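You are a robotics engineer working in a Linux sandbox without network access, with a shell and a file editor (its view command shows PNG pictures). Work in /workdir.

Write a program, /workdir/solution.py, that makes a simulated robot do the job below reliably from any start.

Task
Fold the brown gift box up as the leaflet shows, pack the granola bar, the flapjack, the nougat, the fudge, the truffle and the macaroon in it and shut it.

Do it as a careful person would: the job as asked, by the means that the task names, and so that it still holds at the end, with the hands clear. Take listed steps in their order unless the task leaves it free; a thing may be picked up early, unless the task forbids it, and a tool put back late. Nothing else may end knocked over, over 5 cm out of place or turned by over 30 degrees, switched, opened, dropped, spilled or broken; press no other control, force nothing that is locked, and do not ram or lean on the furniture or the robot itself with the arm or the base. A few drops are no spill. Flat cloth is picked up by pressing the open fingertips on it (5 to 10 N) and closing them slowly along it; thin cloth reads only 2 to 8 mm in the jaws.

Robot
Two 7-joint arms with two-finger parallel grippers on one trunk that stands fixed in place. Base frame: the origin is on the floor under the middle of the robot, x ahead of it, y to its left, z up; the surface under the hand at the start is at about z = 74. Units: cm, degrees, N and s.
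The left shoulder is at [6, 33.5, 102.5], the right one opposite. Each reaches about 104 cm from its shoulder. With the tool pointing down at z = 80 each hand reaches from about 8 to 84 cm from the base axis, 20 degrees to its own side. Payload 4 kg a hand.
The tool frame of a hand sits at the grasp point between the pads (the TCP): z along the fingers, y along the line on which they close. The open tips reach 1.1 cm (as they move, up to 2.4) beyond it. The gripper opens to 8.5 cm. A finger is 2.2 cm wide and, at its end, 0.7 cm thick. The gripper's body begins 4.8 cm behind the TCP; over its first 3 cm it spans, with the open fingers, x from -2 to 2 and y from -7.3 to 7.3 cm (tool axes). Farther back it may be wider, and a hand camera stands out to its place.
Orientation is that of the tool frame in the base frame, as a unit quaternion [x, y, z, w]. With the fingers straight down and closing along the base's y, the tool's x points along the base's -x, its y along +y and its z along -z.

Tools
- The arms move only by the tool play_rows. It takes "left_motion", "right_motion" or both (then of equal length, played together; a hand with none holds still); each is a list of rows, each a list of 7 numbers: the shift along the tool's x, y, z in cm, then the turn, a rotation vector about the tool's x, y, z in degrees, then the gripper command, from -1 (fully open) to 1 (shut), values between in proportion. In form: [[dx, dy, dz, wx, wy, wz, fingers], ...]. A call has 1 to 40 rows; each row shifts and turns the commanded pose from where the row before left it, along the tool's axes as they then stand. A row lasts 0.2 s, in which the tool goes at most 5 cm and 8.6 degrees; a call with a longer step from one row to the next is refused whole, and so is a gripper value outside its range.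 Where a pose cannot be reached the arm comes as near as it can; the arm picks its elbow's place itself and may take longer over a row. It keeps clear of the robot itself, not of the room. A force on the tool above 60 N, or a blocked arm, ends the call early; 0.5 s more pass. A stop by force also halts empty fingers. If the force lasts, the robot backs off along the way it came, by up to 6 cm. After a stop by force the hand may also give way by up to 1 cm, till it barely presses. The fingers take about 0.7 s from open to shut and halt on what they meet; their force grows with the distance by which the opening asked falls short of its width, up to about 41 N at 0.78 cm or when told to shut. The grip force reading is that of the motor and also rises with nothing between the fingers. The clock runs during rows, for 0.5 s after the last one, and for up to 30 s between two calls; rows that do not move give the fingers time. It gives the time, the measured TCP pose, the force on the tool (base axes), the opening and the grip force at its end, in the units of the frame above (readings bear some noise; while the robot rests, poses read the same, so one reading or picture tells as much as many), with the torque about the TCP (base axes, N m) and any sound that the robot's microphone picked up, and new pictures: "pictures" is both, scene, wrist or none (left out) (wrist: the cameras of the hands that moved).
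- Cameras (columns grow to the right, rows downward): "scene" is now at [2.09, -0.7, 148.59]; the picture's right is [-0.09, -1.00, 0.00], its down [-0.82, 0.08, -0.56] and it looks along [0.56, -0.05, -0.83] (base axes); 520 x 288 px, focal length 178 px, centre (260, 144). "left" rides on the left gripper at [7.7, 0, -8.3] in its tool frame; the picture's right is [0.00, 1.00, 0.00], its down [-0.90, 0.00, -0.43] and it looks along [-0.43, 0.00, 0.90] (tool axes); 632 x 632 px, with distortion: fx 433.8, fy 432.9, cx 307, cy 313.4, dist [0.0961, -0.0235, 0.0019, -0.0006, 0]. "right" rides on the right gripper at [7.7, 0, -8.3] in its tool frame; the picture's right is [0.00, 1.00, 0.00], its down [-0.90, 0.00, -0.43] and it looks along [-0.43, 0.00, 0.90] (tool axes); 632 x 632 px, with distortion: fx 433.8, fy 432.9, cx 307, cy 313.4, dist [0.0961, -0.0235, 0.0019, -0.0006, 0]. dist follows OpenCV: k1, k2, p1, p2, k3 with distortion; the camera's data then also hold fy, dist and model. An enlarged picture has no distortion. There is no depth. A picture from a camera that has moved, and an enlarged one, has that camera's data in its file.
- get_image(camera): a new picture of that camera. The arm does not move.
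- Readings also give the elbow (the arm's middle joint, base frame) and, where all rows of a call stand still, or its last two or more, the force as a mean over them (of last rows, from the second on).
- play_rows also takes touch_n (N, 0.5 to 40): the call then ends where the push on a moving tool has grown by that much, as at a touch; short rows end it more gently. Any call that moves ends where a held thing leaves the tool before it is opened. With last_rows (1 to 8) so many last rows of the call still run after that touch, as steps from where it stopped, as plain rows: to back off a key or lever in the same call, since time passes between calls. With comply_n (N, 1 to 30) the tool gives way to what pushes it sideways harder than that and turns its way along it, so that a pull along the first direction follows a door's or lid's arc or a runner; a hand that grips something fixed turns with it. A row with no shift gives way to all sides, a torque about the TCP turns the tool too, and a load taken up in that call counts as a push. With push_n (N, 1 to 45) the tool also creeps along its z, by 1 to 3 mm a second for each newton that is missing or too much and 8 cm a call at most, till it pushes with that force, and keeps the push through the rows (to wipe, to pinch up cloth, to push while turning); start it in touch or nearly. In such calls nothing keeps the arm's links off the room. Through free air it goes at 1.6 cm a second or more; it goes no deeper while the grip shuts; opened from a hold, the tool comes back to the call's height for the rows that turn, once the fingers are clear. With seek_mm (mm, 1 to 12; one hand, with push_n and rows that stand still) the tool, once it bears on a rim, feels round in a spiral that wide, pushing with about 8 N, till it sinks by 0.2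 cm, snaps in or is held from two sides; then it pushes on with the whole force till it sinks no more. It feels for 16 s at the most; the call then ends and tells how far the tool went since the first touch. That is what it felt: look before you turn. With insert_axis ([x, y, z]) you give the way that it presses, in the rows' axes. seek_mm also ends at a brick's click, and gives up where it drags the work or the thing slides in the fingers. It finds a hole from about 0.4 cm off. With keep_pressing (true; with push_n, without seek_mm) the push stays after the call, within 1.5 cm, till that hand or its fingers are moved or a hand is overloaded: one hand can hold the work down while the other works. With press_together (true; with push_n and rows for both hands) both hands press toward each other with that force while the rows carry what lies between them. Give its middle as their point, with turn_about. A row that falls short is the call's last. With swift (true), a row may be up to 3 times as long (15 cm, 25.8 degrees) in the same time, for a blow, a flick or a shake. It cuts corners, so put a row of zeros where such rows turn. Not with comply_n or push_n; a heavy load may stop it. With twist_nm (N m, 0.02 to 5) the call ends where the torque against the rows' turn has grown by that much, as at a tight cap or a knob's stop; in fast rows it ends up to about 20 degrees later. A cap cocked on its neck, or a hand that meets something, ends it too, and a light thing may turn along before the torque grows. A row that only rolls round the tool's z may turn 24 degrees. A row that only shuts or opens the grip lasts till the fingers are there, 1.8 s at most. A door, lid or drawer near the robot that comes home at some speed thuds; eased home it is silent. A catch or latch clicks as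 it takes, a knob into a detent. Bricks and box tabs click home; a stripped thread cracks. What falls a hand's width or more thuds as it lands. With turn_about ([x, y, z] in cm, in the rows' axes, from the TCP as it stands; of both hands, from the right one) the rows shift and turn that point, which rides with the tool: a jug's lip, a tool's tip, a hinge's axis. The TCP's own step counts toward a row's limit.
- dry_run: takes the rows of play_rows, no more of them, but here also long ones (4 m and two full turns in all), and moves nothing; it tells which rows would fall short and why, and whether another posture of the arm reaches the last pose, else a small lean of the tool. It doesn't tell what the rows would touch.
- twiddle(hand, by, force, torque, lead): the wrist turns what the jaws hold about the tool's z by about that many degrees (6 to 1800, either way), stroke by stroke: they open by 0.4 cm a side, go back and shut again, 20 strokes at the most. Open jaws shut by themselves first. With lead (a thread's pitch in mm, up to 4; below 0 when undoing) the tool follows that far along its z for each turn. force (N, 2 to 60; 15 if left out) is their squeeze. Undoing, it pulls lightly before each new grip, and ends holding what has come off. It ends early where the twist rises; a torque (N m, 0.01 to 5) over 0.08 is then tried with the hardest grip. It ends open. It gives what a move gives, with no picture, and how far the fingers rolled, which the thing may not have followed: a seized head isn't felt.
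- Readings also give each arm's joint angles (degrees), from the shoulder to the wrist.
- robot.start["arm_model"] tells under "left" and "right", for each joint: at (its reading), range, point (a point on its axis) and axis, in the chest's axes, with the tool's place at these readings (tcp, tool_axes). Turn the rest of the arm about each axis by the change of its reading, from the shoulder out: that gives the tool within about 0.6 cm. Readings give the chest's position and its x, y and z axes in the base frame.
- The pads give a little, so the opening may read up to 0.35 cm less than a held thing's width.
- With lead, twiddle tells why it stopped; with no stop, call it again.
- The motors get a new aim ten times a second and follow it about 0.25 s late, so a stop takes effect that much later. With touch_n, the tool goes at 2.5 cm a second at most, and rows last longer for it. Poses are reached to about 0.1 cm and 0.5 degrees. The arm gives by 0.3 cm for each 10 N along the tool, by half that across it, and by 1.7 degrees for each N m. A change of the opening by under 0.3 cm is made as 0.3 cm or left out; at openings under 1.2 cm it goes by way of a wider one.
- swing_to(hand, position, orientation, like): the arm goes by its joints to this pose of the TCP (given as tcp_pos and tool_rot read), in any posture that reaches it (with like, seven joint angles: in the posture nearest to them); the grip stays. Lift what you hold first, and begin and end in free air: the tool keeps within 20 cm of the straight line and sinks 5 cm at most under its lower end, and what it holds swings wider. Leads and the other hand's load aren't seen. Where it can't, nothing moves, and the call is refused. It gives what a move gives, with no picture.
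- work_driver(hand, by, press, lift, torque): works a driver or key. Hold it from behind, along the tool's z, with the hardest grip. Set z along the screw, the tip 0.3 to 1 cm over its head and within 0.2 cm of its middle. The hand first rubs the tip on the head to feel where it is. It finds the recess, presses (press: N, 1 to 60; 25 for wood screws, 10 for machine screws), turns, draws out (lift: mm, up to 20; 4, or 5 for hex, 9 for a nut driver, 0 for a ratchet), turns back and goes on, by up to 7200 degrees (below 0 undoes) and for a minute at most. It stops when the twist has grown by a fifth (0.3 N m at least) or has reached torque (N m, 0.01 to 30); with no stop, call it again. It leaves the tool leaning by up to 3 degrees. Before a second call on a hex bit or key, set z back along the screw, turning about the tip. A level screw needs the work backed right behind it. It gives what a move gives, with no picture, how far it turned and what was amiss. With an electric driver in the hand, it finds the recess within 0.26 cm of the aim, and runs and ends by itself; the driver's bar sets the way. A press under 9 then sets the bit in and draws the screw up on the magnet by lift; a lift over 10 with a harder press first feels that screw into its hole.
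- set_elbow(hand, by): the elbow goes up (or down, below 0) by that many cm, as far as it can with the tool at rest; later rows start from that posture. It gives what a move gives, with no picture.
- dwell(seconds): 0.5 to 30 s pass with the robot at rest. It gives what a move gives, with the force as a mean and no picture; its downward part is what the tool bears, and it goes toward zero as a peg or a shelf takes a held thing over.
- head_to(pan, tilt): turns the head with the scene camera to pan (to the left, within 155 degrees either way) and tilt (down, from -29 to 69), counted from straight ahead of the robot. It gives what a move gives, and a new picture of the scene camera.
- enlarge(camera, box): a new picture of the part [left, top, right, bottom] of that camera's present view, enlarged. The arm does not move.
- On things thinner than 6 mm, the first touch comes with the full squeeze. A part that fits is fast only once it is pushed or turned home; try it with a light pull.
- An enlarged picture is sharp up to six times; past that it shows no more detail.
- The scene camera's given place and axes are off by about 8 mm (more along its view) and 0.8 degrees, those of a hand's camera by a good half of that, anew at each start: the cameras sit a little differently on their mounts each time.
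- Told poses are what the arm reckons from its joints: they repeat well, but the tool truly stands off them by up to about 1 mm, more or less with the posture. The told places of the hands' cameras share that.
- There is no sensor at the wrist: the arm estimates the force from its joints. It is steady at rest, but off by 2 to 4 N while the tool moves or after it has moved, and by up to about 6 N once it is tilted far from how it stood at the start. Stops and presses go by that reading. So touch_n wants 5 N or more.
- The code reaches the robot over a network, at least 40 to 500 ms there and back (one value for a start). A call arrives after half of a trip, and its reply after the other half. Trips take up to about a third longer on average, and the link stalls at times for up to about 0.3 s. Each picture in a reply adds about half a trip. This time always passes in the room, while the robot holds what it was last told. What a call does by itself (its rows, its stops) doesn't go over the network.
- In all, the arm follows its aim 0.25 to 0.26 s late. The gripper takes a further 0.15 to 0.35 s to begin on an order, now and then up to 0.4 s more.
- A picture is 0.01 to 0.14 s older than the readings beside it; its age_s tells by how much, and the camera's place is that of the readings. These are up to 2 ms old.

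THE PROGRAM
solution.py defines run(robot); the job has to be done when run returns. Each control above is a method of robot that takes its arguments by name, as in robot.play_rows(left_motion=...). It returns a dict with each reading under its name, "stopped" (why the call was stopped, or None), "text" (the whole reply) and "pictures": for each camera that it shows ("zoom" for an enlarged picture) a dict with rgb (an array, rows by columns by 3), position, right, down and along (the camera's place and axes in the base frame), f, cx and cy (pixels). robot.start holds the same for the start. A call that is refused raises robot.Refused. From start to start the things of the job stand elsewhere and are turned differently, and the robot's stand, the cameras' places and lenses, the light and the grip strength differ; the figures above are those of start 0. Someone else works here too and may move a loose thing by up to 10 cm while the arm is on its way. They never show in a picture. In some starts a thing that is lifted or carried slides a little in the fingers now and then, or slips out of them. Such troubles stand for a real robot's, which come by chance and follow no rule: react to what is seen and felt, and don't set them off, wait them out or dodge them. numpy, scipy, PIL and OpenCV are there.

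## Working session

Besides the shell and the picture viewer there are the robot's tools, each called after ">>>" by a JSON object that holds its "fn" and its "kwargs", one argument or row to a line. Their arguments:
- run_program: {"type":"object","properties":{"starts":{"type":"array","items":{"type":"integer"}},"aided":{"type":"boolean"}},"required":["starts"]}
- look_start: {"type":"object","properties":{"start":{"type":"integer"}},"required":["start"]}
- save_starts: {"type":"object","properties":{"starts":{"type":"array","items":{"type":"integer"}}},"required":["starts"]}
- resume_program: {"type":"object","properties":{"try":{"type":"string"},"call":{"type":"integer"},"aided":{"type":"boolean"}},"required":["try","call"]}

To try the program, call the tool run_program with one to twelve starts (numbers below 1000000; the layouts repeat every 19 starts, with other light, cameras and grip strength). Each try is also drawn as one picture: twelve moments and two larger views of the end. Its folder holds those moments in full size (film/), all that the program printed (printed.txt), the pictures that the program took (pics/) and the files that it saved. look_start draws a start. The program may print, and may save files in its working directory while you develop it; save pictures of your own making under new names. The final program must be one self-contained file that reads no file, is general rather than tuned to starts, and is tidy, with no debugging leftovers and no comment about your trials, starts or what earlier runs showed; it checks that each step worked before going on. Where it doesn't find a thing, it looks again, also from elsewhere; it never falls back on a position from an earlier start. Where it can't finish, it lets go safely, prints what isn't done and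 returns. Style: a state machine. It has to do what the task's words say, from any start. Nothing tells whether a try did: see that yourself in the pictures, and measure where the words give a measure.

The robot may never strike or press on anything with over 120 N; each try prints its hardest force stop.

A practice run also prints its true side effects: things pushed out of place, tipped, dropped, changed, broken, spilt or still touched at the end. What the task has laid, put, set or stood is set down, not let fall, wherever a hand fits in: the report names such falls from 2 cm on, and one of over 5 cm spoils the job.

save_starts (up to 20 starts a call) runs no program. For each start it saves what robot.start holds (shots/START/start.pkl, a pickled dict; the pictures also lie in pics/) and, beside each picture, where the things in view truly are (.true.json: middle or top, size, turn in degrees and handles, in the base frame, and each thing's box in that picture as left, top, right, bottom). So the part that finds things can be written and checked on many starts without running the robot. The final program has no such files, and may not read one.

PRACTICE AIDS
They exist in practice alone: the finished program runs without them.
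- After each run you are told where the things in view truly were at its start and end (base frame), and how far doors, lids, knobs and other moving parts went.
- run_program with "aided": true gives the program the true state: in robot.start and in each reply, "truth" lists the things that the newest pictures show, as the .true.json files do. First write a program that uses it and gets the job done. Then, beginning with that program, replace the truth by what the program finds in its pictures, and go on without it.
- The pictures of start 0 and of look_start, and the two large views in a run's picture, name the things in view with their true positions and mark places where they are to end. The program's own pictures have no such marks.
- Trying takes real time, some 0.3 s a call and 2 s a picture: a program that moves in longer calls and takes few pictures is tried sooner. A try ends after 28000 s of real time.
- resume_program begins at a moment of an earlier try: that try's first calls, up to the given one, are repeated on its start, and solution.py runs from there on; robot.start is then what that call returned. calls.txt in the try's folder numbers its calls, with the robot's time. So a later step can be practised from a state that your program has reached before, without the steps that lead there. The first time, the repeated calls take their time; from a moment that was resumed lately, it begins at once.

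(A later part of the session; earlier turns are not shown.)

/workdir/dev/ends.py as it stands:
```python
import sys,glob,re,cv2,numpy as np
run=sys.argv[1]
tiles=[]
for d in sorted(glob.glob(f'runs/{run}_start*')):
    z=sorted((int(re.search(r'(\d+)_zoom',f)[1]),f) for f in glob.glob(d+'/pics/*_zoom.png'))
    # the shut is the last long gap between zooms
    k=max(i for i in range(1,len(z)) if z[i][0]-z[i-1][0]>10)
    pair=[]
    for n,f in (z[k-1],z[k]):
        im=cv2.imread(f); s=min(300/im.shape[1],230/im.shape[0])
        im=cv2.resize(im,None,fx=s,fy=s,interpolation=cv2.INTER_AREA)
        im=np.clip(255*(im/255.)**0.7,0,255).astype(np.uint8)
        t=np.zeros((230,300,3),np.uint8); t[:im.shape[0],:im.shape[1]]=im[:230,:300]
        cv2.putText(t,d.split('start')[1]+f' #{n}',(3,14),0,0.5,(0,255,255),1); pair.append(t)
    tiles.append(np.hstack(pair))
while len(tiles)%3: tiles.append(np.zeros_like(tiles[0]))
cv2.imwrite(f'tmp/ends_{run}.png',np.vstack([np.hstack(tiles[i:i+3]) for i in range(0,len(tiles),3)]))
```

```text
truly, at the start (base frame, cm): brown gift box middle [42.7, -3.0, 74.1], turned 37.0 degrees; granola bar middle [64.6, 14.4, 74.8], turned -170.0 degrees; brown gift box inside top [42.6, -2.9, 74.3], turned 37.0 degrees; flapjack middle [65.5, 6.3, 74.9], turned 164.0 degrees; nougat middle [59.1, -31.6, 75.0], turned -38.0 degrees; fudge middle [72.5, -11.9, 75.0], turned 14.0 degrees; truffle middle [64.5, -24.0, 75.1], turned 159.0 degrees; macaroon middle [58.7, -21.0, 75.1], turned 91.0 degrees; brown gift box right back ear middle [45.0, 12.1, 74.1], turned to 0.0 degrees (shut 90.0, open 0.0); brown gift box right side middle [51.5, 3.7, 74.1], turned to 0.0 degrees (shut 90.0, open 0.0); brown gift box right lid wing middle [37.9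, 19.7, 74.1], turned to 0.0 degrees (shut 90.0, open 0.0); brown gift box right front ear middle [58.0, -4.8, 74.1], turned to -0.0 degrees (shut 90.0, open 0.0); brown gift box back wall middle [36.2, 5.4, 74.1], turned to -0.0 degrees (shut 90.0, open 0.0); brown gift box inner wall middle [52.4, -15.7, 74.1], turned to -0.0 degrees (shut 90.0, open 0.0); brown gift box left front ear middle [40.4, -18.2, 74.1], turned to -0.0 degrees (shut 90.0, open 0.0); brown gift box wall top middle [50.8, -13.6, 74.1], turned to -0.0 degrees (shut 90.0, open 0.0)
truly, at the end (base frame, cm): brown gift box middle [42.5, -6.6, 74.1], turned -1.0 degrees; granola bar middle [39.1, -6.7, 75.1], turned -91.0 degrees; brown gift box inside top [42.5, -6.4, 74.3], turned -1.0 degrees; flapjack middle [45.5, -2.4, 75.2], turned 179.0 degrees; nougat middle [45.7, -6.7, 75.3], turned -91.0 degrees; brown gift box wall top middle [42.4, -14.5, 79.0], turned to 81.1 degrees (shut 90.0, open 0.0); brown gift box front wall middle [42.4, -14.8, 76.6], turned to 89.5 degrees (shut 90.0, open 0.0); brown gift box right front ear middle [48.1, -14.6, 76.6], turned to 89.6 degrees (shut 90.0, open 0.0); brown gift box inner wall middle [42.4, -14.1, 76.7], turned to 98.0 degrees (shut 90.0, open 0.0); brown gift box lid flap middle [42.4, -13.6, 76.7], turned to 86.1 degrees (shut 90.0, open 0.0); brown gift box lid middle [42.5, -5.9, 78.8], turned to 93.6 degrees (shut 90.0, open 0.0); brown gift box right lid wing middle [50.6, -6.3, 77.0], turned to 93.5 degrees (shut 90.0, open 0.0); brown gift box right side middle [51.2, -6.8, 76.6], turned to 89.5 degrees (shut 90.0, open 0.0); brown gift box left lid wing middle [34.5, -6.0, 77.0], turned to 93.9 degrees (shut 90.0, open 0.0); brown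 gift box left side middle [33.9, -6.4, 76.6], turned to 89.5 degrees (shut 90.0, open 0.0); brown gift box right back ear middle [48.7, 1.1, 76.6], turned to 89.4 degrees (shut 90.0, open 0.0)
truly, parts that move: brown gift box right back ear turns from 90 (shut) to 0 (open) degrees: 0 at the start, -27.9 to 150.1 on the way, 89.4 at the end; brown gift box right side turns from 90 (shut) to 0 (open) degrees: 0 at the start, 0 to 146.4 on the way, 89.5 at the end; brown gift box right lid wing turns from 90 (shut) to 0 (open) degrees: 0 at the start, 0 to 159.1 on the way, 93.5 at the end; brown gift box right front ear turns from 90 (shut) to 0 (open) degrees: -0 at the start, -27.9 to 152 on the way, 89.6 at the end; brown gift box back wall turns from 90 (shut) to 0 (open) degrees: -0 at the start, -0 to 90.5 on the way, 87.4 at the end; brown gift box inner wall turns from 90 (shut) to 0 (open) degrees: -0 at the start, -0 to 123 on the way, 98 at the end; brown gift box left front ear turns from 90 (shut) to 0 (open) degrees: -0 at the start, -54.7 to 154.9 on the way, 89.6 at the end; brown gift box wall top turns from 90 (shut) to 0 (open) degrees: -0 at the start, -0 to 81.2 on the way, 81.1 at the end
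macaroon: it has been moved
The box is folded, packed and shut.

start 123: the program ran to its end; ended at 788 s after 413 calls; force stops 0; side effects: none; picture: runs/071_start123/film.png
truly, at the start (base frame, cm): brown gift box middle [39.9, -2.8, 74.1], turned 2.0 degrees; granola bar middle [65.5, 21.8, 74.8], turned 134.0 degrees; brown gift box inside top [39.9, -2.6, 74.3], turned 2.0 degrees; flapjack middle [58.9, 7.9, 74.9], turned 7.0 degrees; nougat middle [57.1, -19.9, 75.0], turned 150.0 degrees; fudge middle [67.4, -6.0, 75.0], turned 7.0 degrees; truffle middle [64.5, -23.3, 75.1], turned 149.0 degrees; macaroon middle [60.0, -6.2, 75.1], turned 59.0 degrees; brown gift box lid middle [39.3, 17.8, 74.1], turned to 0.0 degrees (shut 90.0, open 0.0); brown gift box right lid wing middle [49.3, 18.4, 74.1], turned to 0.0 degrees (shut 90.0, open 0.0); brown gift box lid flap middle [39.0, 27.4, 74.1], turned to 0.0 degrees (shut 90.0, open 0.0); brown gift box back wall middle [39.6, 7.8, 74.1], turned to -0.0 degrees (shut 90.0, open 0.0); brown gift box inner wall middle [40.3, -18.8, 74.1], turned to 0.0 degrees (shut 90.0, open 0.0); brown gift box wall top middle [40.2, -16.1, 74.1], turned to -0.0 degrees (shut 90.0, open 0.0); brown gift box front wall middle [40.2, -13.4, 74.1], turned to -0.0 degrees (shut 90.0, open 0.0); brown gift box right back ear middle [50.6, 8.0, 74.1], turned to 0.0 degrees (shut 90.0, open 0.0)
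truly, at the end (base frame, cm): brown gift box middle [38.6, -6.4, 74.1], turned -1.0 degrees; granola bar middle [35.2, -6.5, 75.1], turned 89.0 degrees; brown gift box inside top [38.6, -6.3, 74.3], turned -1.0 degrees; flapjack middle [41.7, -2.3, 75.2], turned -1.0 degrees; nougat middle [42.0, -6.6, 75.3], turned 89.0 degrees; brown gift box wall top middle [38.4, -14.3, 79.0], turned to 81.1 degrees (shut 90.0, open 0.0); brown gift box right front ear middle [44.1, -14.4, 76.6], turned to 89.6 degrees (shut 90.0, open 0.0); brown gift box front wall middle [38.4, -14.6, 76.6], turned to 89.5 degrees (shut 90.0, open 0.0); brown gift box inner wall middle [38.4, -13.9, 76.7], turned to 97.9 degrees (shut 90.0, open 0.0); brown gift box lid flap middle [38.4, -13.5, 76.8], turned to 86.4 degrees (shut 90.0, open 0.0); brown gift box lid middle [38.6, -5.7, 78.8], turned to 93.3 degrees (shut 90.0, open 0.0); brown gift box right lid wing middle [46.7, -6.2, 77.0], turned to 92.3 degrees (shut 90.0, open 0.0); brown gift box right side middle [47.3, -6.7, 76.6], turned to 89.3 degrees (shut 90.0, open 0.0); brown gift box left lid wing middle [30.5, -5.8, 77.0], turned to 93.1 degrees (shut 90.0, open 0.0); brown gift box left side middle [29.9, -6.2, 76.6], turned to 89.3 degrees (shut 90.0, open 0.0); brown gift box right back ear middle [44.8, 1.2, 76.6], turned to 89.4 degrees (shut 90.0, open 0.0)
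truly, parts that move: brown gift box lid turns from 90 (shut) to 0 (open) degrees: 0 at the start, -1.6 to 93.3 on the way, 93.3 at the end; brown gift box right lid wing turns from 90 (shut) to 0 (open) degrees: 0 at the start, 0 to 157 on the way, 92.3 at the end; brown gift box lid flap turns from 90 (shut) to 0 (open) degrees: 0 at the start, 0 to 116.8 on the way, 86.4 at the end; brown gift box back wall turns from 90 (shut) to 0 (open) degrees: -0 at the start, -0 to 90.5 on the way, 87.4 at the end; brown gift box inner wall turns from 90 (shut) to 0 (open) degrees: 0 at the start, 0 to 122.9 on the way, 97.9 at the end; brown gift box wall top turns from 90 (shut) to 0 (open) degrees: -0 at the start, -0 to 81.4 on the way, 81.1 at the end; brown gift box front wall turns from 90 (shut) to 0 (open) degrees: -0 at the start, -0 to 91.3 on the way, 89.5 at the end; brown gift box right back ear turns from 90 (shut) to 0 (open) degrees: 0 at the start, -27.9 to 149.4 on the way, 89.4 at the end
The box is folded, packed and shut.

start 124: the program ran to its end; ended at 757 s after 407 calls; force stops 0; side effects: none; picture: runs/071_start124/film.png
truly, at the start (base frame, cm): brown gift box middle [41.8, -7.4, 74.1], turned 1.0 degrees; granola bar middle [67.0, 10.8, 74.8], turned 177.0 degrees; brown gift box inside top [41.8, -7.3, 74.3], turned 1.0 degrees; flapjack middle [60.2, 11.6, 74.9], turned 103.0 degrees; nougat middle [54.3, -31.0, 75.0], turned -69.0 degrees; fudge middle [67.8, -18.8, 75.0], turned -131.0 degrees; truffle middle [60.0, -15.6, 75.1], turned -11.0 degrees; macaroon middle [65.5, -0.6, 75.1], turned -177.0 degrees; brown gift box inner wall middle [42.2, -23.4, 74.1], turned to 0.0 degrees (shut 90.0,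 open 0.0); brown gift box wall top middle [42.2, -20.7, 74.1], turned to -0.0 degrees (shut 90.0, open 0.0); brown gift box front wall middle [42.1, -18.0, 74.1], turned to -0.0 degrees (shut 90.0, open 0.0); brown gift box right front ear middle [53.2, -17.9, 74.1], turned to -0.0 degrees (shut 90.0, open 0.0); brown gift box lid middle [41.3, 13.2, 74.1], turned to 0.0 degrees (shut 90.0, open 0.0); brown gift box right lid wing middle [51.3, 13.8, 74.1], turned to 0.0 degrees (shut 90.0, open 0.0); brown gift box back wall middle [41.6, 3.1, 74.1], turned to -0.0 degrees (shut 90.0, open 0.0); brown gift box right back ear middle [52.6, 3.4, 74.1], turned to 0.0 degrees (shut 90.0, open 0.0)
truly, at the end (base frame, cm): brown gift box middle [44.3, -2.3, 74.1], turned 0.0 degrees; granola bar middle [41.2, -2.3, 75.1], turned -89.0 degrees; brown gift box inside top [44.3, -2.1, 74.3], turned 0.0 degrees; flapjack middle [47.4, 1.9, 75.2], turned 0.0 degrees; nougat middle [48.3, -2.5, 75.3], turned -90.0 degrees; fudge middle [41.4, 2.1, 75.3], turned -90.0 degrees; truffle middle [41.5, -6.7, 75.4], turned 48.0 degrees; macaroon middle [47.3, -6.6, 75.4], turned -147.0 degrees; brown gift box wall top middle [44.3, -10.1, 79.0], turned to 79.8 degrees (shut 90.0, open 0.0); brown gift box front wall middle [44.3, -10.5, 76.6], turned to 89.5 degrees (shut 90.0, open 0.0); brown gift box inner wall middle [44.3, -9.8, 76.7], turned to 99.2 degrees (shut 90.0, open 0.0); brown gift box lid flap middle [44.3, -9.4, 76.8], turned to 89.1 degrees (shut 90.0, open 0.0); brown gift box right front ear middle [50.1, -10.1, 76.6], turned to 89.6 degrees (shut 90.0, open 0.0); brown gift box lid middle [44.3, -1.8, 78.8], turned to 91.1 degrees (shut 90.0, open 0.0);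 brown gift box right lid wing middle [52.4, -2.0, 77.0], turned to 92.1 degrees (shut 90.0, open 0.0); brown gift box right side middle [53.0, -2.3, 76.6], turned to 89.2 degrees (shut 90.0, open 0.0)
truly, parts that move: brown gift box inner wall turns from 90 (shut) to 0 (open) degrees: 0 at the start, 0 to 122.5 on the way, 99.2 at the end; brown gift box wall top turns from 90 (shut) to 0 (open) degrees: -0 at the start, -0 to 80.3 on the way, 79.8 at the end; brown gift box front wall turns from 90 (shut) to 0 (open) degrees: -0 at the start, -0 to 91.6 on the way, 89.5 at the end; brown gift box right front ear turns from 90 (shut) to 0 (open) degrees: -0 at the start, -28.1 to 152.4 on the way, 89.6 at the end; brown gift box lid turns from 90 (shut) to 0 (open) degrees: 0 at the start, -0.9 to 91.1 on the way, 91.1 at the end; brown gift box right lid wing turns from 90 (shut) to 0 (open) degrees: 0 at the start, 0 to 156.5 on the way, 92.1 at the end; brown gift box back wall turns from 90 (shut) to 0 (open) degrees: -0 at the start, -0 to 90.5 on the way, 89.7 at the end; brown gift box right back ear turns from 90 (shut) to 0 (open) degrees: 0 at the start, -28 to 150.4 on the way, 89.6 at the end
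The box is folded, packed and shut.

start 125: the program ran to its end; ended at 966 s after 423 calls; force stops 0; side effects: none; picture: runs/071_start125/film.png
truly, at the start (base frame, cm): brown gift box middle [37.5, -9.6, 74.1], turned -11.0 degrees; granola bar middle [65.8, 16.6, 74.8], turned 91.0 degrees; brown gift box inside top [37.5, -9.4, 74.3], turned -11.0 degrees; flapjack middle [64.1, 7.6, 74.9], turned -141.0 degrees; nougat middle [57.6, -5.0, 75.0], turned 98.0 degrees; fudge middle [66.5, -4.2, 75.0], turned -31.0 degrees; truffle middle [64.8, -19.7, 75.1], turned -29.0 degrees; macaroon middle [57.5, -15.5, 75.1], turned -169.0 degrees; brown gift box right lid wing middle [51.2, 9.1, 74.1], turned to 0.0 degrees (shut 90.0, open 0.0); brown gift box lid flap middle [43.0, 20.1, 74.1], turned to 0.0 degrees (shut 90.0, open 0.0); brown gift box lid middle [41.3, 10.7, 74.1], turned to 0.0 degrees (shut 90.0, open 0.0); brown gift box right back ear middle [50.3, -1.3, 74.1], turned to 0.0 degrees (shut 90.0, open 0.0); brown gift box back wall middle [39.4, 0.8, 74.1], turned to -0.0 degrees (shut 90.0, open 0.0); brown gift box right front ear middle [46.3, -22.2, 74.1], turned to -0.0 degrees (shut 90.0, open 0.0); brown gift box left lid wing middle [31.5, 12.8, 74.1], turned to 0.0 degrees (shut 90.0, open 0.0); brown gift box inner wall middle [34.5, -25.3, 74.1], turned to 0.0 degrees (shut 90.0, open 0.0)
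truly, at the end (base frame, cm): brown gift box middle [39.8, -6.5, 74.1], turned 0.0 degrees; granola bar middle [36.3, -6.8, 75.1], turned 91.0 degrees; brown gift box inside top [39.8, -6.3, 74.3], turned 0.0 degrees; flapjack middle [42.6, -2.4, 75.2], turned -180.0 degrees; nougat middle [43.5, -6.9, 75.3], turned 90.0 degrees; brown gift box wall top middle [39.9, -14.4, 79.0], turned to 82.3 degrees (shut 90.0, open 0.0); brown gift box right front ear middle [45.6, -14.3, 76.6], turned to 89.6 degrees (shut 90.0, open 0.0); brown gift box front wall middle [39.9, -14.7, 76.6], turned to 89.4 degrees (shut 90.0, open 0.0); brown gift box inner wall middle [39.9, -14.0, 76.7], turned to 96.8 degrees (shut 90.0, open 0.0); brown gift box lid flap middle [39.9, -13.6, 76.8], turned to 88.5 degrees (shut 90.0, open 0.0); brown gift box lid middle [39.8, -5.9, 78.9], turned to 91.5 degrees (shut 90.0, open 0.0); brown gift box right lid wing middle [48.0, -6.2, 77.0], turned to 91.9 degrees (shut 90.0, open 0.0); brown gift box right side middle [48.5, -6.5, 76.6], turned to 89.2 degrees (shut 90.0, open 0.0); brown gift box left lid wing middle [31.7, -6.3, 77.0], turned to 93.7 degrees (shut 90.0, open 0.0); brown gift box left side middle [31.1, -6.5, 76.6], turned to 89.2 degrees (shut 90.0, open 0.0); brown gift box right back ear middle [45.8, 1.4, 76.6], turned to 89.5 degrees (shut 90.0, open 0.0)
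truly, parts that move: brown gift box right lid wing turns from 90 (shut) to 0 (open) degrees: 0 at the start, 0 to 155.4 on the way, 91.9 at the end; brown gift box lid flap turns from 90 (shut) to 0 (open) degrees: 0 at the start, 0 to 116.7 on the way, 88.5 at the end; brown gift box lid turns from 90 (shut) to 0 (open) degrees: 0 at the start, -0.8 to 91.5 on the way, 91.5 at the end; brown gift box right back ear turns from 90 (shut) to 0 (open) degrees: 0 at the start, -27.9 to 150.4 on the way, 89.5 at the end; brown gift box back wall turns from 90 (shut) to 0 (open) degrees: -0 at the start, -0 to 90.5 on the way, 89.1 at the end; brown gift box right front ear turns from 90 (shut) to 0 (open) degrees: -0 at the start, -27.9 to 149.8 on the way, 89.6 at the end; brown gift box left lid wing turns from 90 (shut) to 0 (open) degrees: 0 at the start, 0 to 158.4 on the way, 93.7 at the end; brown gift box inner wall turns from 90 (shut) to 0 (open) degrees: 0 at the start, 0 to 122.7 on the way, 96.8 at the end
The box is folded, packed and shut.

start 126: the program ran to its end; ended at 833 s after 429 calls; force stops 0; side effects: none; picture: runs/071_start126/film.png
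truly, at the start (base frame, cm): brown gift box middle [43.2, -8.3, 74.1], turned 155.0 degrees; granola bar middle [52.0, 19.6, 74.8], turned 159.0 degrees; brown gift box inside top [43.1, -8.5, 74.3], turned 155.0 degrees; flapjack middle [58.9, 11.9, 74.9], turned 46.0 degrees; nougat middle [69.4, -4.4, 75.0], turned -54.0 degrees; fudge middle [66.1, 12.3, 75.0], turned -3.0 degrees; truffle middle [67.5, -24.0, 75.1], turned -93.0 degrees; macaroon middle [63.3, -8.7, 75.1], turned 178.0 degrees; brown gift box left back ear middle [48.7, -22.5, 74.1], turned to 0.0 degrees (shut 90.0, open 0.0); brown gift box left lid wing middle [43.3, -31.5, 74.1], turned to 0.0 degrees (shut 90.0, open 0.0); brown gift box back wall middle [38.6, -17.9, 74.1], turned to -0.0 degrees (shut 90.0, open 0.0); brown gift box lid middle [34.3, -27.0, 74.1], turned to -0.0 degrees (shut 90.0, open 0.0); brown gift box left side middle [53.2, -13.0, 74.1], turned to -0.0 degrees (shut 90.0, open 0.0); brown gift box inner wall middle [50.0, 6.2, 74.1], turned to 0.0 degrees (shut 90.0, open 0.0); brown gift box wall top middle [48.9, 3.7, 74.1], turned to -0.0 degrees (shut 90.0, open 0.0); brown gift box lid flap middle [30.2, -35.6, 74.1], turned to 0.0 degrees (shut 90.0, open 0.0)
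truly, at the end (base frame, cm): brown gift box middle [44.3, 0.0, 74.1], turned 179.0 degrees; granola bar middle [40.8, 0.3, 75.1], turned 89.0 degrees; brown gift box inside top [44.3, -0.2, 74.3], turned 179.0 degrees; flapjack middle [47.1, -4.1, 75.2], turned -1.0 degrees; nougat middle [47.7, 0.2, 75.3], turned -91.0 degrees; fudge middle [41.2, -4.3, 75.3], turned -90.0 degrees; truffle middle [41.5, 4.2, 75.4], turned -4.0 degrees; macaroon middle [47.3, 3.9, 75.4], turned -153.0 degrees; brown gift box back wall middle [44.2, -8.2, 76.6], turned to 87.9 degrees (shut 90.0, open 0.0); brown gift box left back ear middle [50.2, -7.9, 76.6], turned to 89.4 degrees (shut 90.0, open 0.0); brown gift box right back ear middle [38.2, -7.8, 76.6], turned to 89.4 degrees (shut 90.0, open 0.0); brown gift box wall top middle [44.4, 7.9, 79.0], turned to 80.2 degrees (shut 90.0, open 0.0); brown gift box lid middle [44.3, -0.7, 78.8], turned to 93.1 degrees (shut 90.0, open 0.0); brown gift box front wall middle [44.4, 8.2, 76.6], turned to 89.5 degrees (shut 90.0, open 0.0); brown gift box inner wall middle [44.4, 7.5, 76.7], turned to 98.8 degrees (shut 90.0, open 0.0); brown gift box lid flap middle [44.4, 7.0, 76.7], turned to 86.7 degrees (shut 90.0, open 0.0)
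truly, parts that move: brown gift box left back ear turns from 90 (shut) to 0 (open) degrees: 0 at the start, -27.9 to 150.9 on the way, 89.4 at the end; brown gift box left lid wing turns from 90 (shut) to 0 (open) degrees: 0 at the start, 0 to 158.6 on the way, 93.5 at the end; brown gift box back wall turns from 90 (shut) to 0 (open) degrees: -0 at the start, -0 to 90.5 on the way, 87.9 at the end; brown gift box lid turns from 90 (shut) to 0 (open) degrees: -0 at the start, -0.8 to 93.1 on the way, 93.1 at the end; brown gift box left side turns from 90 (shut) to 0 (open) degrees: -0 at the start, -0 to 146.7 on the way, 89.4 at the end; brown gift box inner wall turns from 90 (shut) to 0 (open) degrees: 0 at the start, 0 to 121.1 on the way, 98.8 at the end; brown gift box wall top turns from 90 (shut) to 0 (open) degrees: -0 at the start, -0 to 80.6 on the way, 80.2 at the end; brown gift box lid flap turns from 90 (shut) to 0 (open) degrees: 0 at the start, 0 to 115 on the way, 86.7 at the end
The box is folded, packed and shut.

start 127: the program ran to its end; ended at 871 s after 418 calls; force stops 0; side effects: none; picture: runs/071_start127/film.png
truly, at the start (base frame, cm): brown gift box middle [37.1, -3.2, 74.1], turned 2.0 degrees; granola bar middle [54.3, 30.2, 74.8], turned -29.0 degrees; brown gift box inside top [37.1, -3.1, 74.3], turned 2.0 degrees; flapjack middle [68.0, 6.1, 74.9], turned 5.0 degrees; nougat middle [61.3, -13.4, 75.0], turned -16.0 degrees; fudge middle [53.0, -25.4, 75.0], turned -44.0 degrees; truffle middle [54.0, 19.5, 75.1], turned -157.0 degrees; macaroon middle [58.8, -20.8, 75.1], turned -86.0 degrees; brown gift box right front ear middle [48.5, -13.6, 74.1], turned to -0.0 degrees (shut 90.0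, open 0.0); brown gift box inner wall middle [37.7, -19.2, 74.1], turned to 0.0 degrees (shut 90.0, open 0.0); brown gift box wall top middle [37.6, -16.5, 74.1], turned to -0.0 degrees (shut 90.0, open 0.0); brown gift box front wall middle [37.5, -13.8, 74.1], turned to -0.0 degrees (shut 90.0, open 0.0); brown gift box right lid wing middle [46.4, 18.1, 74.1], turned to 0.0 degrees (shut 90.0, open 0.0); brown gift box right side middle [48.2, -2.8, 74.1], turned to 0.0 degrees (shut 90.0, open 0.0); brown gift box right back ear middle [47.8, 7.7, 74.1], turned to 0.0 degrees (shut 90.0, open 0.0); brown gift box lid middle [36.3, 17.4, 74.1], turned to 0.0 degrees (shut 90.0, open 0.0)
truly, at the end (base frame, cm): brown gift box middle [41.0, -9.0, 74.1], turned 0.0 degrees; granola bar middle [37.6, -9.1, 75.1], turned -89.0 degrees; brown gift box inside top [41.0, -8.8, 74.3], turned 0.0 degrees; flapjack middle [43.8, -4.9, 75.2], turned 0.0 degrees; nougat middle [44.4, -9.1, 75.3], turned -89.0 degrees; brown gift box wall top middle [41.1, -16.8, 79.0], turned to 82.0 degrees (shut 90.0, open 0.0); brown gift box right front ear middle [46.9, -16.8, 76.6], turned to 89.6 degrees (shut 90.0, open 0.0); brown gift box front wall middle [41.1, -17.2, 76.6], turned to 89.5 degrees (shut 90.0, open 0.0); brown gift box inner wall middle [41.1, -16.5, 76.7], turned to 97.1 degrees (shut 90.0, open 0.0); brown gift box lid flap middle [41.1, -16.0, 76.8], turned to 86.3 degrees (shut 90.0, open 0.0); brown gift box lid middle [41.0, -8.3, 78.8], turned to 93.3 degrees (shut 90.0, open 0.0); brown gift box right lid wing middle [49.2, -8.5, 77.0], turned to 92.4 degrees (shut 90.0, open 0.0); brown gift box right side middle [49.7, -8.9, 76.6], turned to 89.4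 degrees (shut 90.0, open 0.0); brown gift box left lid wing middle [33.0, -8.6, 77.0], turned to 93.9 degrees (shut 90.0, open 0.0); brown gift box left side middle [32.4, -9.0, 76.6], turned to 89.4 degrees (shut 90.0, open 0.0); brown gift box right back ear middle [47.0, -1.1, 76.6], turned to 89.4 degrees (shut 90.0, open 0.0)
truly, parts that move: brown gift box right front ear turns from 90 (shut) to 0 (open) degrees: -0 at the start, -29.2 to 150 on the way, 89.6 at the end; brown gift box inner wall turns from 90 (shut) to 0 (open) degrees: 0 at the start, 0 to 122.1 on the way, 97.1 at the end; brown gift box wall top turns from 90 (shut) to 0 (open) degrees: -0 at the start, -0 to 82.1 on the way, 82 at the end; brown gift box front wall turns from 90 (shut) to 0 (open) degrees: -0 at the start, -0 to 91.5 on the way, 89.5 at the end; brown gift box right lid wing turns from 90 (shut) to 0 (open) degrees: 0 at the start, 0 to 156.8 on the way, 92.4 at the end; brown gift box right side turns from 90 (shut) to 0 (open) degrees: 0 at the start, 0 to 147.1 on the way, 89.4 at the end; brown gift box right back ear turns from 90 (shut) to 0 (open) degrees: 0 at the start, -29.2 to 148.6 on the way, 89.4 at the end; brown gift box lid turns from 90 (shut) to 0 (open) degrees: 0 at the start, -1.2 to 93.3 on the way, 93.3 at the end
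fudge: it has been moved
The box is folded, packed and shut.

start 128: the program ran to its end; ended at 975 s after 447 calls; force stops 0; side effects: none; picture: runs/071_start128/film.png
truly, at the start (base frame, cm): brown gift box middle [46.7, -3.3, 74.1], turned -174.0 degrees; granola bar middle [60.5, 17.6, 74.8], turned -135.0 degrees; brown gift box inside top [46.7, -3.5, 74.3], turned -174.0 degrees; flapjack middle [69.1, 14.8, 74.9], turned -3.0 degrees; nougat middle [66.0, -16.9, 75.0], turned 130.0 degrees; fudge middle [68.4, 6.7, 75.0], turned 86.0 degrees; truffle middle [68.7, -2.4, 75.1], turned 14.0 degrees; macaroon middle [74.2, -31.6, 75.1], turned 136.0 degrees; brown gift box inner wall middle [45.2, 12.6, 74.1], turned to 0.0 degrees (shut 90.0, open 0.0); brown gift box lid middle [48.7, -23.8, 74.1], turned to 0.0 degrees (shut 90.0, open 0.0); brown gift box wall top middle [45.4, 10.0, 74.1], turned to -0.0 degrees (shut 90.0, open 0.0); brown gift box lid flap middle [49.6, -33.4, 74.1], turned to 0.0 degrees (shut 90.0, open 0.0); brown gift box front wall middle [45.7, 7.2, 74.1], turned to -0.0 degrees (shut 90.0, open 0.0); brown gift box right lid wing middle [38.7, -25.1, 74.1], turned to 0.0 degrees (shut 90.0, open 0.0); brown gift box left front ear middle [56.7, 8.5, 74.1], turned to -0.0 degrees (shut 90.0, open 0.0); brown gift box left lid wing middle [58.7, -23.2, 74.1], turned to 0.0 degrees (shut 90.0, open 0.0)
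truly, at the end (base frame, cm): brown gift box middle [44.8, 6.2, 74.1], turned -180.0 degrees; granola bar middle [41.3, 6.3, 75.1], turned -91.0 degrees; brown gift box inside top [44.8, 6.0, 74.3], turned -180.0 degrees; flapjack middle [47.6, 1.9, 75.2], turned 0.0 degrees; nougat middle [49.1, 6.2, 75.3], turned 90.0 degrees; fudge middle [41.8, 1.7, 75.3], turned 0.0 degrees; truffle middle [41.8, 10.1, 75.4], turned 74.0 degrees; macaroon middle [47.7, 10.1, 75.4], turned -165.0 degrees; brown gift box wall top middle [44.8, 14.1, 79.0], turned to 80.0 degrees (shut 90.0, open 0.0); brown gift box front wall middle [44.8, 14.4, 76.6], turned to 89.5 degrees (shut 90.0, open 0.0); brown gift box inner wall middle [44.8, 13.7, 76.7], turned to 99.0 degrees (shut 90.0, open 0.0); brown gift box lid flap middle [44.8, 13.3, 76.7], turned to 87.9 degrees (shut 90.0, open 0.0); brown gift box back wall middle [44.8, -2.0, 76.6], turned to 89.0 degrees (shut 90.0, open 0.0); brown gift box left back ear middle [50.7, -1.6, 76.6], turned to 89.5 degrees (shut 90.0, open 0.0); brown gift box right back ear middle [38.8, -1.6, 76.6], turned to 89.5 degrees (shut 90.0, open 0.0); brown gift box lid middle [44.8, 5.6, 78.8], turned to 92.1 degrees (shut 90.0, open 0.0)
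truly, parts that move: brown gift box inner wall turns from 90 (shut) to 0 (open) degrees: 0 at the start, 0 to 122.9 on the way, 99 at the end; brown gift box lid turns from 90 (shut) to 0 (open) degrees: 0 at the start, -2.5 to 92.1 on the way, 92.1 at the end; brown gift box wall top turns from 90 (shut) to 0 (open) degrees: -0 at the start, -0 to 80.5 on the way, 80 at the end; brown gift box lid flap turns from 90 (shut) to 0 (open) degrees: 0 at the start, 0 to 115 on the way, 87.9 at the end; brown gift box front wall turns from 90 (shut) to 0 (open) degrees: -0 at the start, -0 to 91.6 on the way, 89.5 at the end; brown gift box right lid wing turns from 90 (shut) to 0 (open) degrees: 0 at the start, 0 to 156.9 on the way, 92.8 at the end; brown gift box left front ear turns from 90 (shut) to 0 (open) degrees: -0 at the start, -29.9 to 151.7 on the way, 89.6 at the end; brown gift box left lid wing turns from 90 (shut) to 0 (open) degrees: 0 at the start, 0 to 154.5 on the way, 91.3 at the end
nougat: it slipped out of the fingers
flapjack: it slipped out of the fingers
The box is folded, packed and shut.

start 129: the program ran to its end; ended at 775 s after 427 calls; force stops 0; side effects: none; picture: runs/071_start129/film.png
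truly, at the start (base frame, cm): brown gift box middle [39.6, -0.1, 74.1], turned -20.0 degrees; granola bar middle [64.2, 27.6, 74.8], turned -101.0 degrees; brown gift box inside top [39.7, 0.0, 74.3], turned -20.0 degrees; flapjack middle [64.6, 7.7, 74.9], turned -40.0 degrees; nougat middle [66.8, -4.8, 75.0], turned -16.0 degrees; fudge middle [59.7, -15.2, 75.0], turned 88.0 degrees; truffle middle [53.7, -30.5, 75.1], turned 109.0 degrees; macaroon middle [61.3, -1.1, 75.1], turned 16.0 degrees; brown gift box lid middle [46.6, 19.3, 74.1], turned to 0.0 degrees (shut 90.0, open 0.0); brown gift box lid flap middle [49.8, 28.3, 74.1], turned to 0.0 degrees (shut 90.0, open 0.0); brown gift box right lid wing middle [56.1, 16.2, 74.1], turned to 0.0 degrees (shut 90.0, open 0.0); brown gift box left lid wing middle [37.2, 23.0, 74.1], turned to 0.0 degrees (shut 90.0, open 0.0); brown gift box back wall middle [43.2, 9.8, 74.1], turned to -0.0 degrees (shut 90.0, open 0.0); brown gift box right front ear middle [46.4, -14.0, 74.1], turned to -0.0 degrees (shut 90.0, open 0.0); brown gift box right back ear middle [53.6, 6.0, 74.1], turned to 0.0 degrees (shut 90.0, open 0.0); brown gift box left back ear middle [32.8, 13.5, 74.1], turned to 0.0 degrees (shut 90.0, open 0.0)
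truly, at the end (base frame, cm): brown gift box middle [39.7, -6.4, 74.1], turned 0.0 degrees; granola bar middle [36.2, -6.6, 75.1], turned -90.0 degrees; brown gift box inside top [39.8, -6.2, 74.3], turned 0.0 degrees; brown gift box wall top middle [39.7, -14.2, 79.0], turned to 82.0 degrees (shut 90.0, open 0.0); brown gift box right front ear middle [45.5, -14.3, 76.6], turned to 89.6 degrees (shut 90.0, open 0.0); brown gift box front wall middle [39.7, -14.6, 76.6], turned to 89.5 degrees (shut 90.0, open 0.0); brown gift box inner wall middle [39.7, -13.8, 76.7], turned to 97.1 degrees (shut 90.0, open 0.0); brown gift box lid flap middle [39.7, -13.5, 76.8], turned to 88.4 degrees (shut 90.0, open 0.0); brown gift box lid middle [39.8, -5.8, 78.8], turned to 91.6 degrees (shut 90.0, open 0.0); brown gift box right lid wing middle [47.8, -6.1, 77.0], turned to 93.1 degrees (shut 90.0, open 0.0); brown gift box right side middle [48.4, -6.4, 76.6], turned to 89.2 degrees (shut 90.0, open 0.0); brown gift box left lid wing middle [31.6, -6.0, 77.0], turned to 92.4 degrees (shut 90.0, open 0.0); brown gift box left side middle [31.1, -6.3, 76.6], turned to 89.2 degrees (shut 90.0, open 0.0); brown gift box right back ear middle [45.8, 1.4, 76.6], turned to 89.5 degrees (shut 90.0, open 0.0); brown gift box back wall middle [39.8, 1.8, 76.6], turned to 89.2 degrees (shut 90.0, open 0.0); brown gift box left back ear middle [33.8, 1.5, 76.6], turned to 89.5 degrees (shut 90.0, open 0.0)
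truly, parts that move: brown gift box lid turns from 90 (shut) to 0 (open) degrees: 0 at the start, -1.5 to 91.6 on the way, 91.6 at the end; brown gift box lid flap turns from 90 (shut) to 0 (open) degrees: 0 at the start, 0 to 116.4 on the way, 88.4 at the end; brown gift box right lid wing turns from 90 (shut) to 0 (open) degrees: 0 at the start, 0 to 158.2 on the way, 93.1 at the end; brown gift box left lid wing turns from 90 (shut) to 0 (open) degrees: 0 at the start, 0 to 156.8 on the way, 92.4 at the end; brown gift box back wall turns from 90 (shut) to 0 (open) degrees: -0 at the start, -0 to 90.5 on the way, 89.2 at the end; brown gift box right front ear turns from 90 (shut) to 0 (open) degrees: -0 at the start, -28.4 to 151.1 on the way, 89.6 at the end; brown gift box right back ear turns from 90 (shut) to 0 (open) degrees: 0 at the start, -28.3 to 151.8 on the way, 89.5 at the end; brown gift box left back ear turns from 90 (shut) to 0 (open) degrees: 0 at the start, -58.4 to 153.1 on the way, 89.5 at the end
The box is folded, packed and shut.

start 130: the program ran to its end; ended at 847 s after 455 calls; force stops 0; side effects: none; picture: runs/071_start130/film.png
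truly, at the start (base frame, cm): brown gift box middle [43.3, 7.0, 74.1], turned 10.0 degrees; granola bar middle [63.4, 14.6, 74.8], turned -93.0 degrees; brown gift box inside top [43.3, 7.2, 74.3], turned 10.0 degrees; flapjack middle [49.2, -15.6, 74.9], turned 84.0 degrees; nougat middle [67.1, 26.0, 75.0], turned 164.0 degrees; fudge middle [62.3, -14.4, 75.0], turned -39.0 degrees; truffle middle [58.1, -31.6, 75.1], turned -55.0 degrees; macaroon middle [41.6, -21.3, 75.1], turned 52.0 degrees; brown gift box back wall middle [41.4, 17.5, 74.1], turned to -0.0 degrees (shut 90.0, open 0.0); brown gift box right back ear middle [52.3, 19.3, 74.1], turned to 0.0 degrees (shut 90.0, open 0.0); brown gift box right side middle [54.2, 9.0, 74.1], turned to 0.0 degrees (shut 90.0, open 0.0); brown gift box left back ear middle [30.6, 15.5, 74.1], turned to 0.0 degrees (shut 90.0, open 0.0); brown gift box lid middle [39.7, 27.3, 74.1], turned to 0.0 degrees (shut 90.0, open 0.0); brown gift box left side middle [32.4, 5.1, 74.1], turned to 0.0 degrees (shut 90.0, open 0.0); brown gift box right lid wing middle [49.5, 29.4, 74.1], turned to 0.0 degrees (shut 90.0, open 0.0); brown gift box front wall middle [45.2, -3.4, 74.1], turned to -0.0 degrees (shut 90.0, open 0.0)
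truly, at the end (base frame, cm): brown gift box middle [39.9, 9.2, 74.1], turned -2.0 degrees; granola bar middle [36.3, 9.2, 75.1], turned -92.0 degrees; brown gift box inside top [39.9, 9.4, 74.3], turned -2.0 degrees; flapjack middle [42.7, 13.4, 75.2], turned 178.0 degrees; nougat middle [43.4, 8.7, 75.3], turned 88.0 degrees; fudge middle [36.8, 13.9, 75.3], turned -2.0 degrees; truffle middle [36.4, 5.3, 75.4], turned 33.0 degrees; macaroon middle [42.2, 5.1, 75.4], turned 109.0 degrees; brown gift box back wall middle [40.2, 17.5, 76.6], turned to 87.4 degrees (shut 90.0, open 0.0); brown gift box right back ear middle [46.2, 16.8, 76.6], turned to 89.4 degrees (shut 90.0, open 0.0); brown gift box left back ear middle [34.2, 17.3, 76.6], turned to 89.4 degrees (shut 90.0, open 0.0); brown gift box lid middle [39.9, 9.9, 78.8], turned to 93.6 degrees (shut 90.0, open 0.0); brown gift box right side middle [48.5, 8.9, 76.6], turned to 89.4 degrees (shut 90.0, open 0.0); brown gift box left lid wing middle [31.8, 10.0, 77.0], turned to 92.4 degrees (shut 90.0, open 0.0); brown gift box wall top middle [39.6, 1.4, 79.0], turned to 81.0 degrees (shut 90.0, open 0.0); brown gift box left side middle [31.2, 9.5, 76.6], turned to 89.4 degrees (shut 90.0, open 0.0)
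truly, parts that move: brown gift box back wall turns from 90 (shut) to 0 (open) degrees: -0 at the start, -0 to 90.5 on the way, 87.4 at the end; brown gift box right back ear turns from 90 (shut) to 0 (open) degrees: 0 at the start, -26.6 to 148.6 on the way, 89.4 at the end; brown gift box right side turns from 90 (shut) to 0 (open) degrees: 0 at the start, 0 to 145.7 on the way, 89.4 at the end; brown gift box left back ear turns from 90 (shut) to 0 (open) degrees: 0 at the start, -52.5 to 153.1 on the way, 89.4 at the end; brown gift box lid turns from 90 (shut) to 0 (open) degrees: 0 at the start, -1.6 to 93.6 on the way, 93.6 at the end; brown gift box left side turns from 90 (shut) to 0 (open) degrees: 0 at the start, 0 to 152.9 on the way, 89.4 at the end; brown gift box right lid wing turns from 90 (shut) to 0 (open) degrees: 0 at the start, 0 to 155.9 on the way, 91.6 at the end; brown gift box front wall turns from 90 (shut) to 0 (open) degrees: -0 at the start, -0 to 91.7 on the way, 89.5 at the end
The box is folded, packed and shut.
```

```bash
cd /workdir; tail -n 8 runs/071*/printed.txt | cut -c1-140; python dev/ends.py 071
```

```text
==> runs/071_start119/printed.txt <==
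The box is folded, packed and shut.

==> runs/071_start120/printed.txt <==
truffle: it has been moved
The box is folded, packed and shut.

==> runs/071_start121/printed.txt <==
The box is folded, packed and shut.

==> runs/071_start122/printed.txt <==
macaroon: it has been moved
The box is folded, packed and shut.

==> runs/071_start123/printed.txt <==
The box is folded, packed and shut.

==> runs/071_start124/printed.txt <==
The box is folded, packed and shut.

==> runs/071_start125/printed.txt <==
The box is folded, packed and shut.

==> runs/071_start126/printed.txt <==
The box is folded, packed and shut.

==> runs/071_start127/printed.txt <==
fudge: it has been moved
The box is folded, packed and shut.

==> runs/071_start128/printed.txt <==
nougat: it slipped out of the fingers
flapjack: it slipped out of the fingers
The box is folded, packed and shut.

==> runs/071_start129/printed.txt <==
The box is folded, packed and shut.

==> runs/071_start130/printed.txt <==
The box is folded, packed and shut.
```

View /workdir/tmp/ends_071.png

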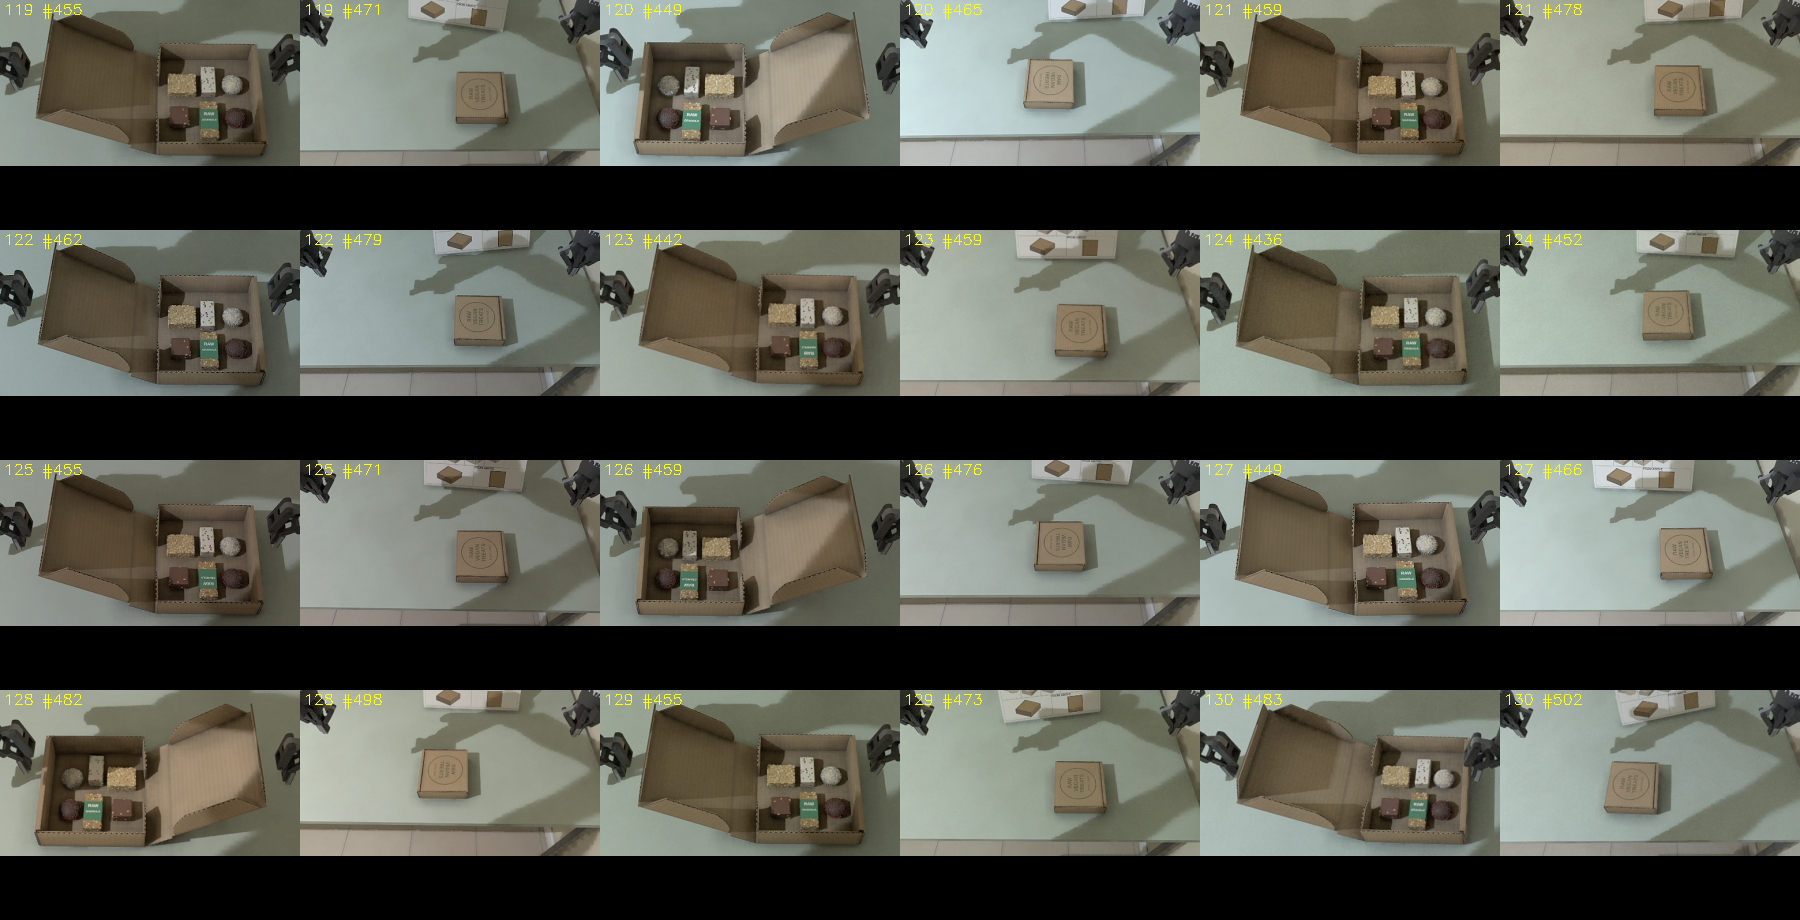

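```bash
cd /workdir && cmp solution.py tmp/solution_071.py && echo same
```

```text
same
```

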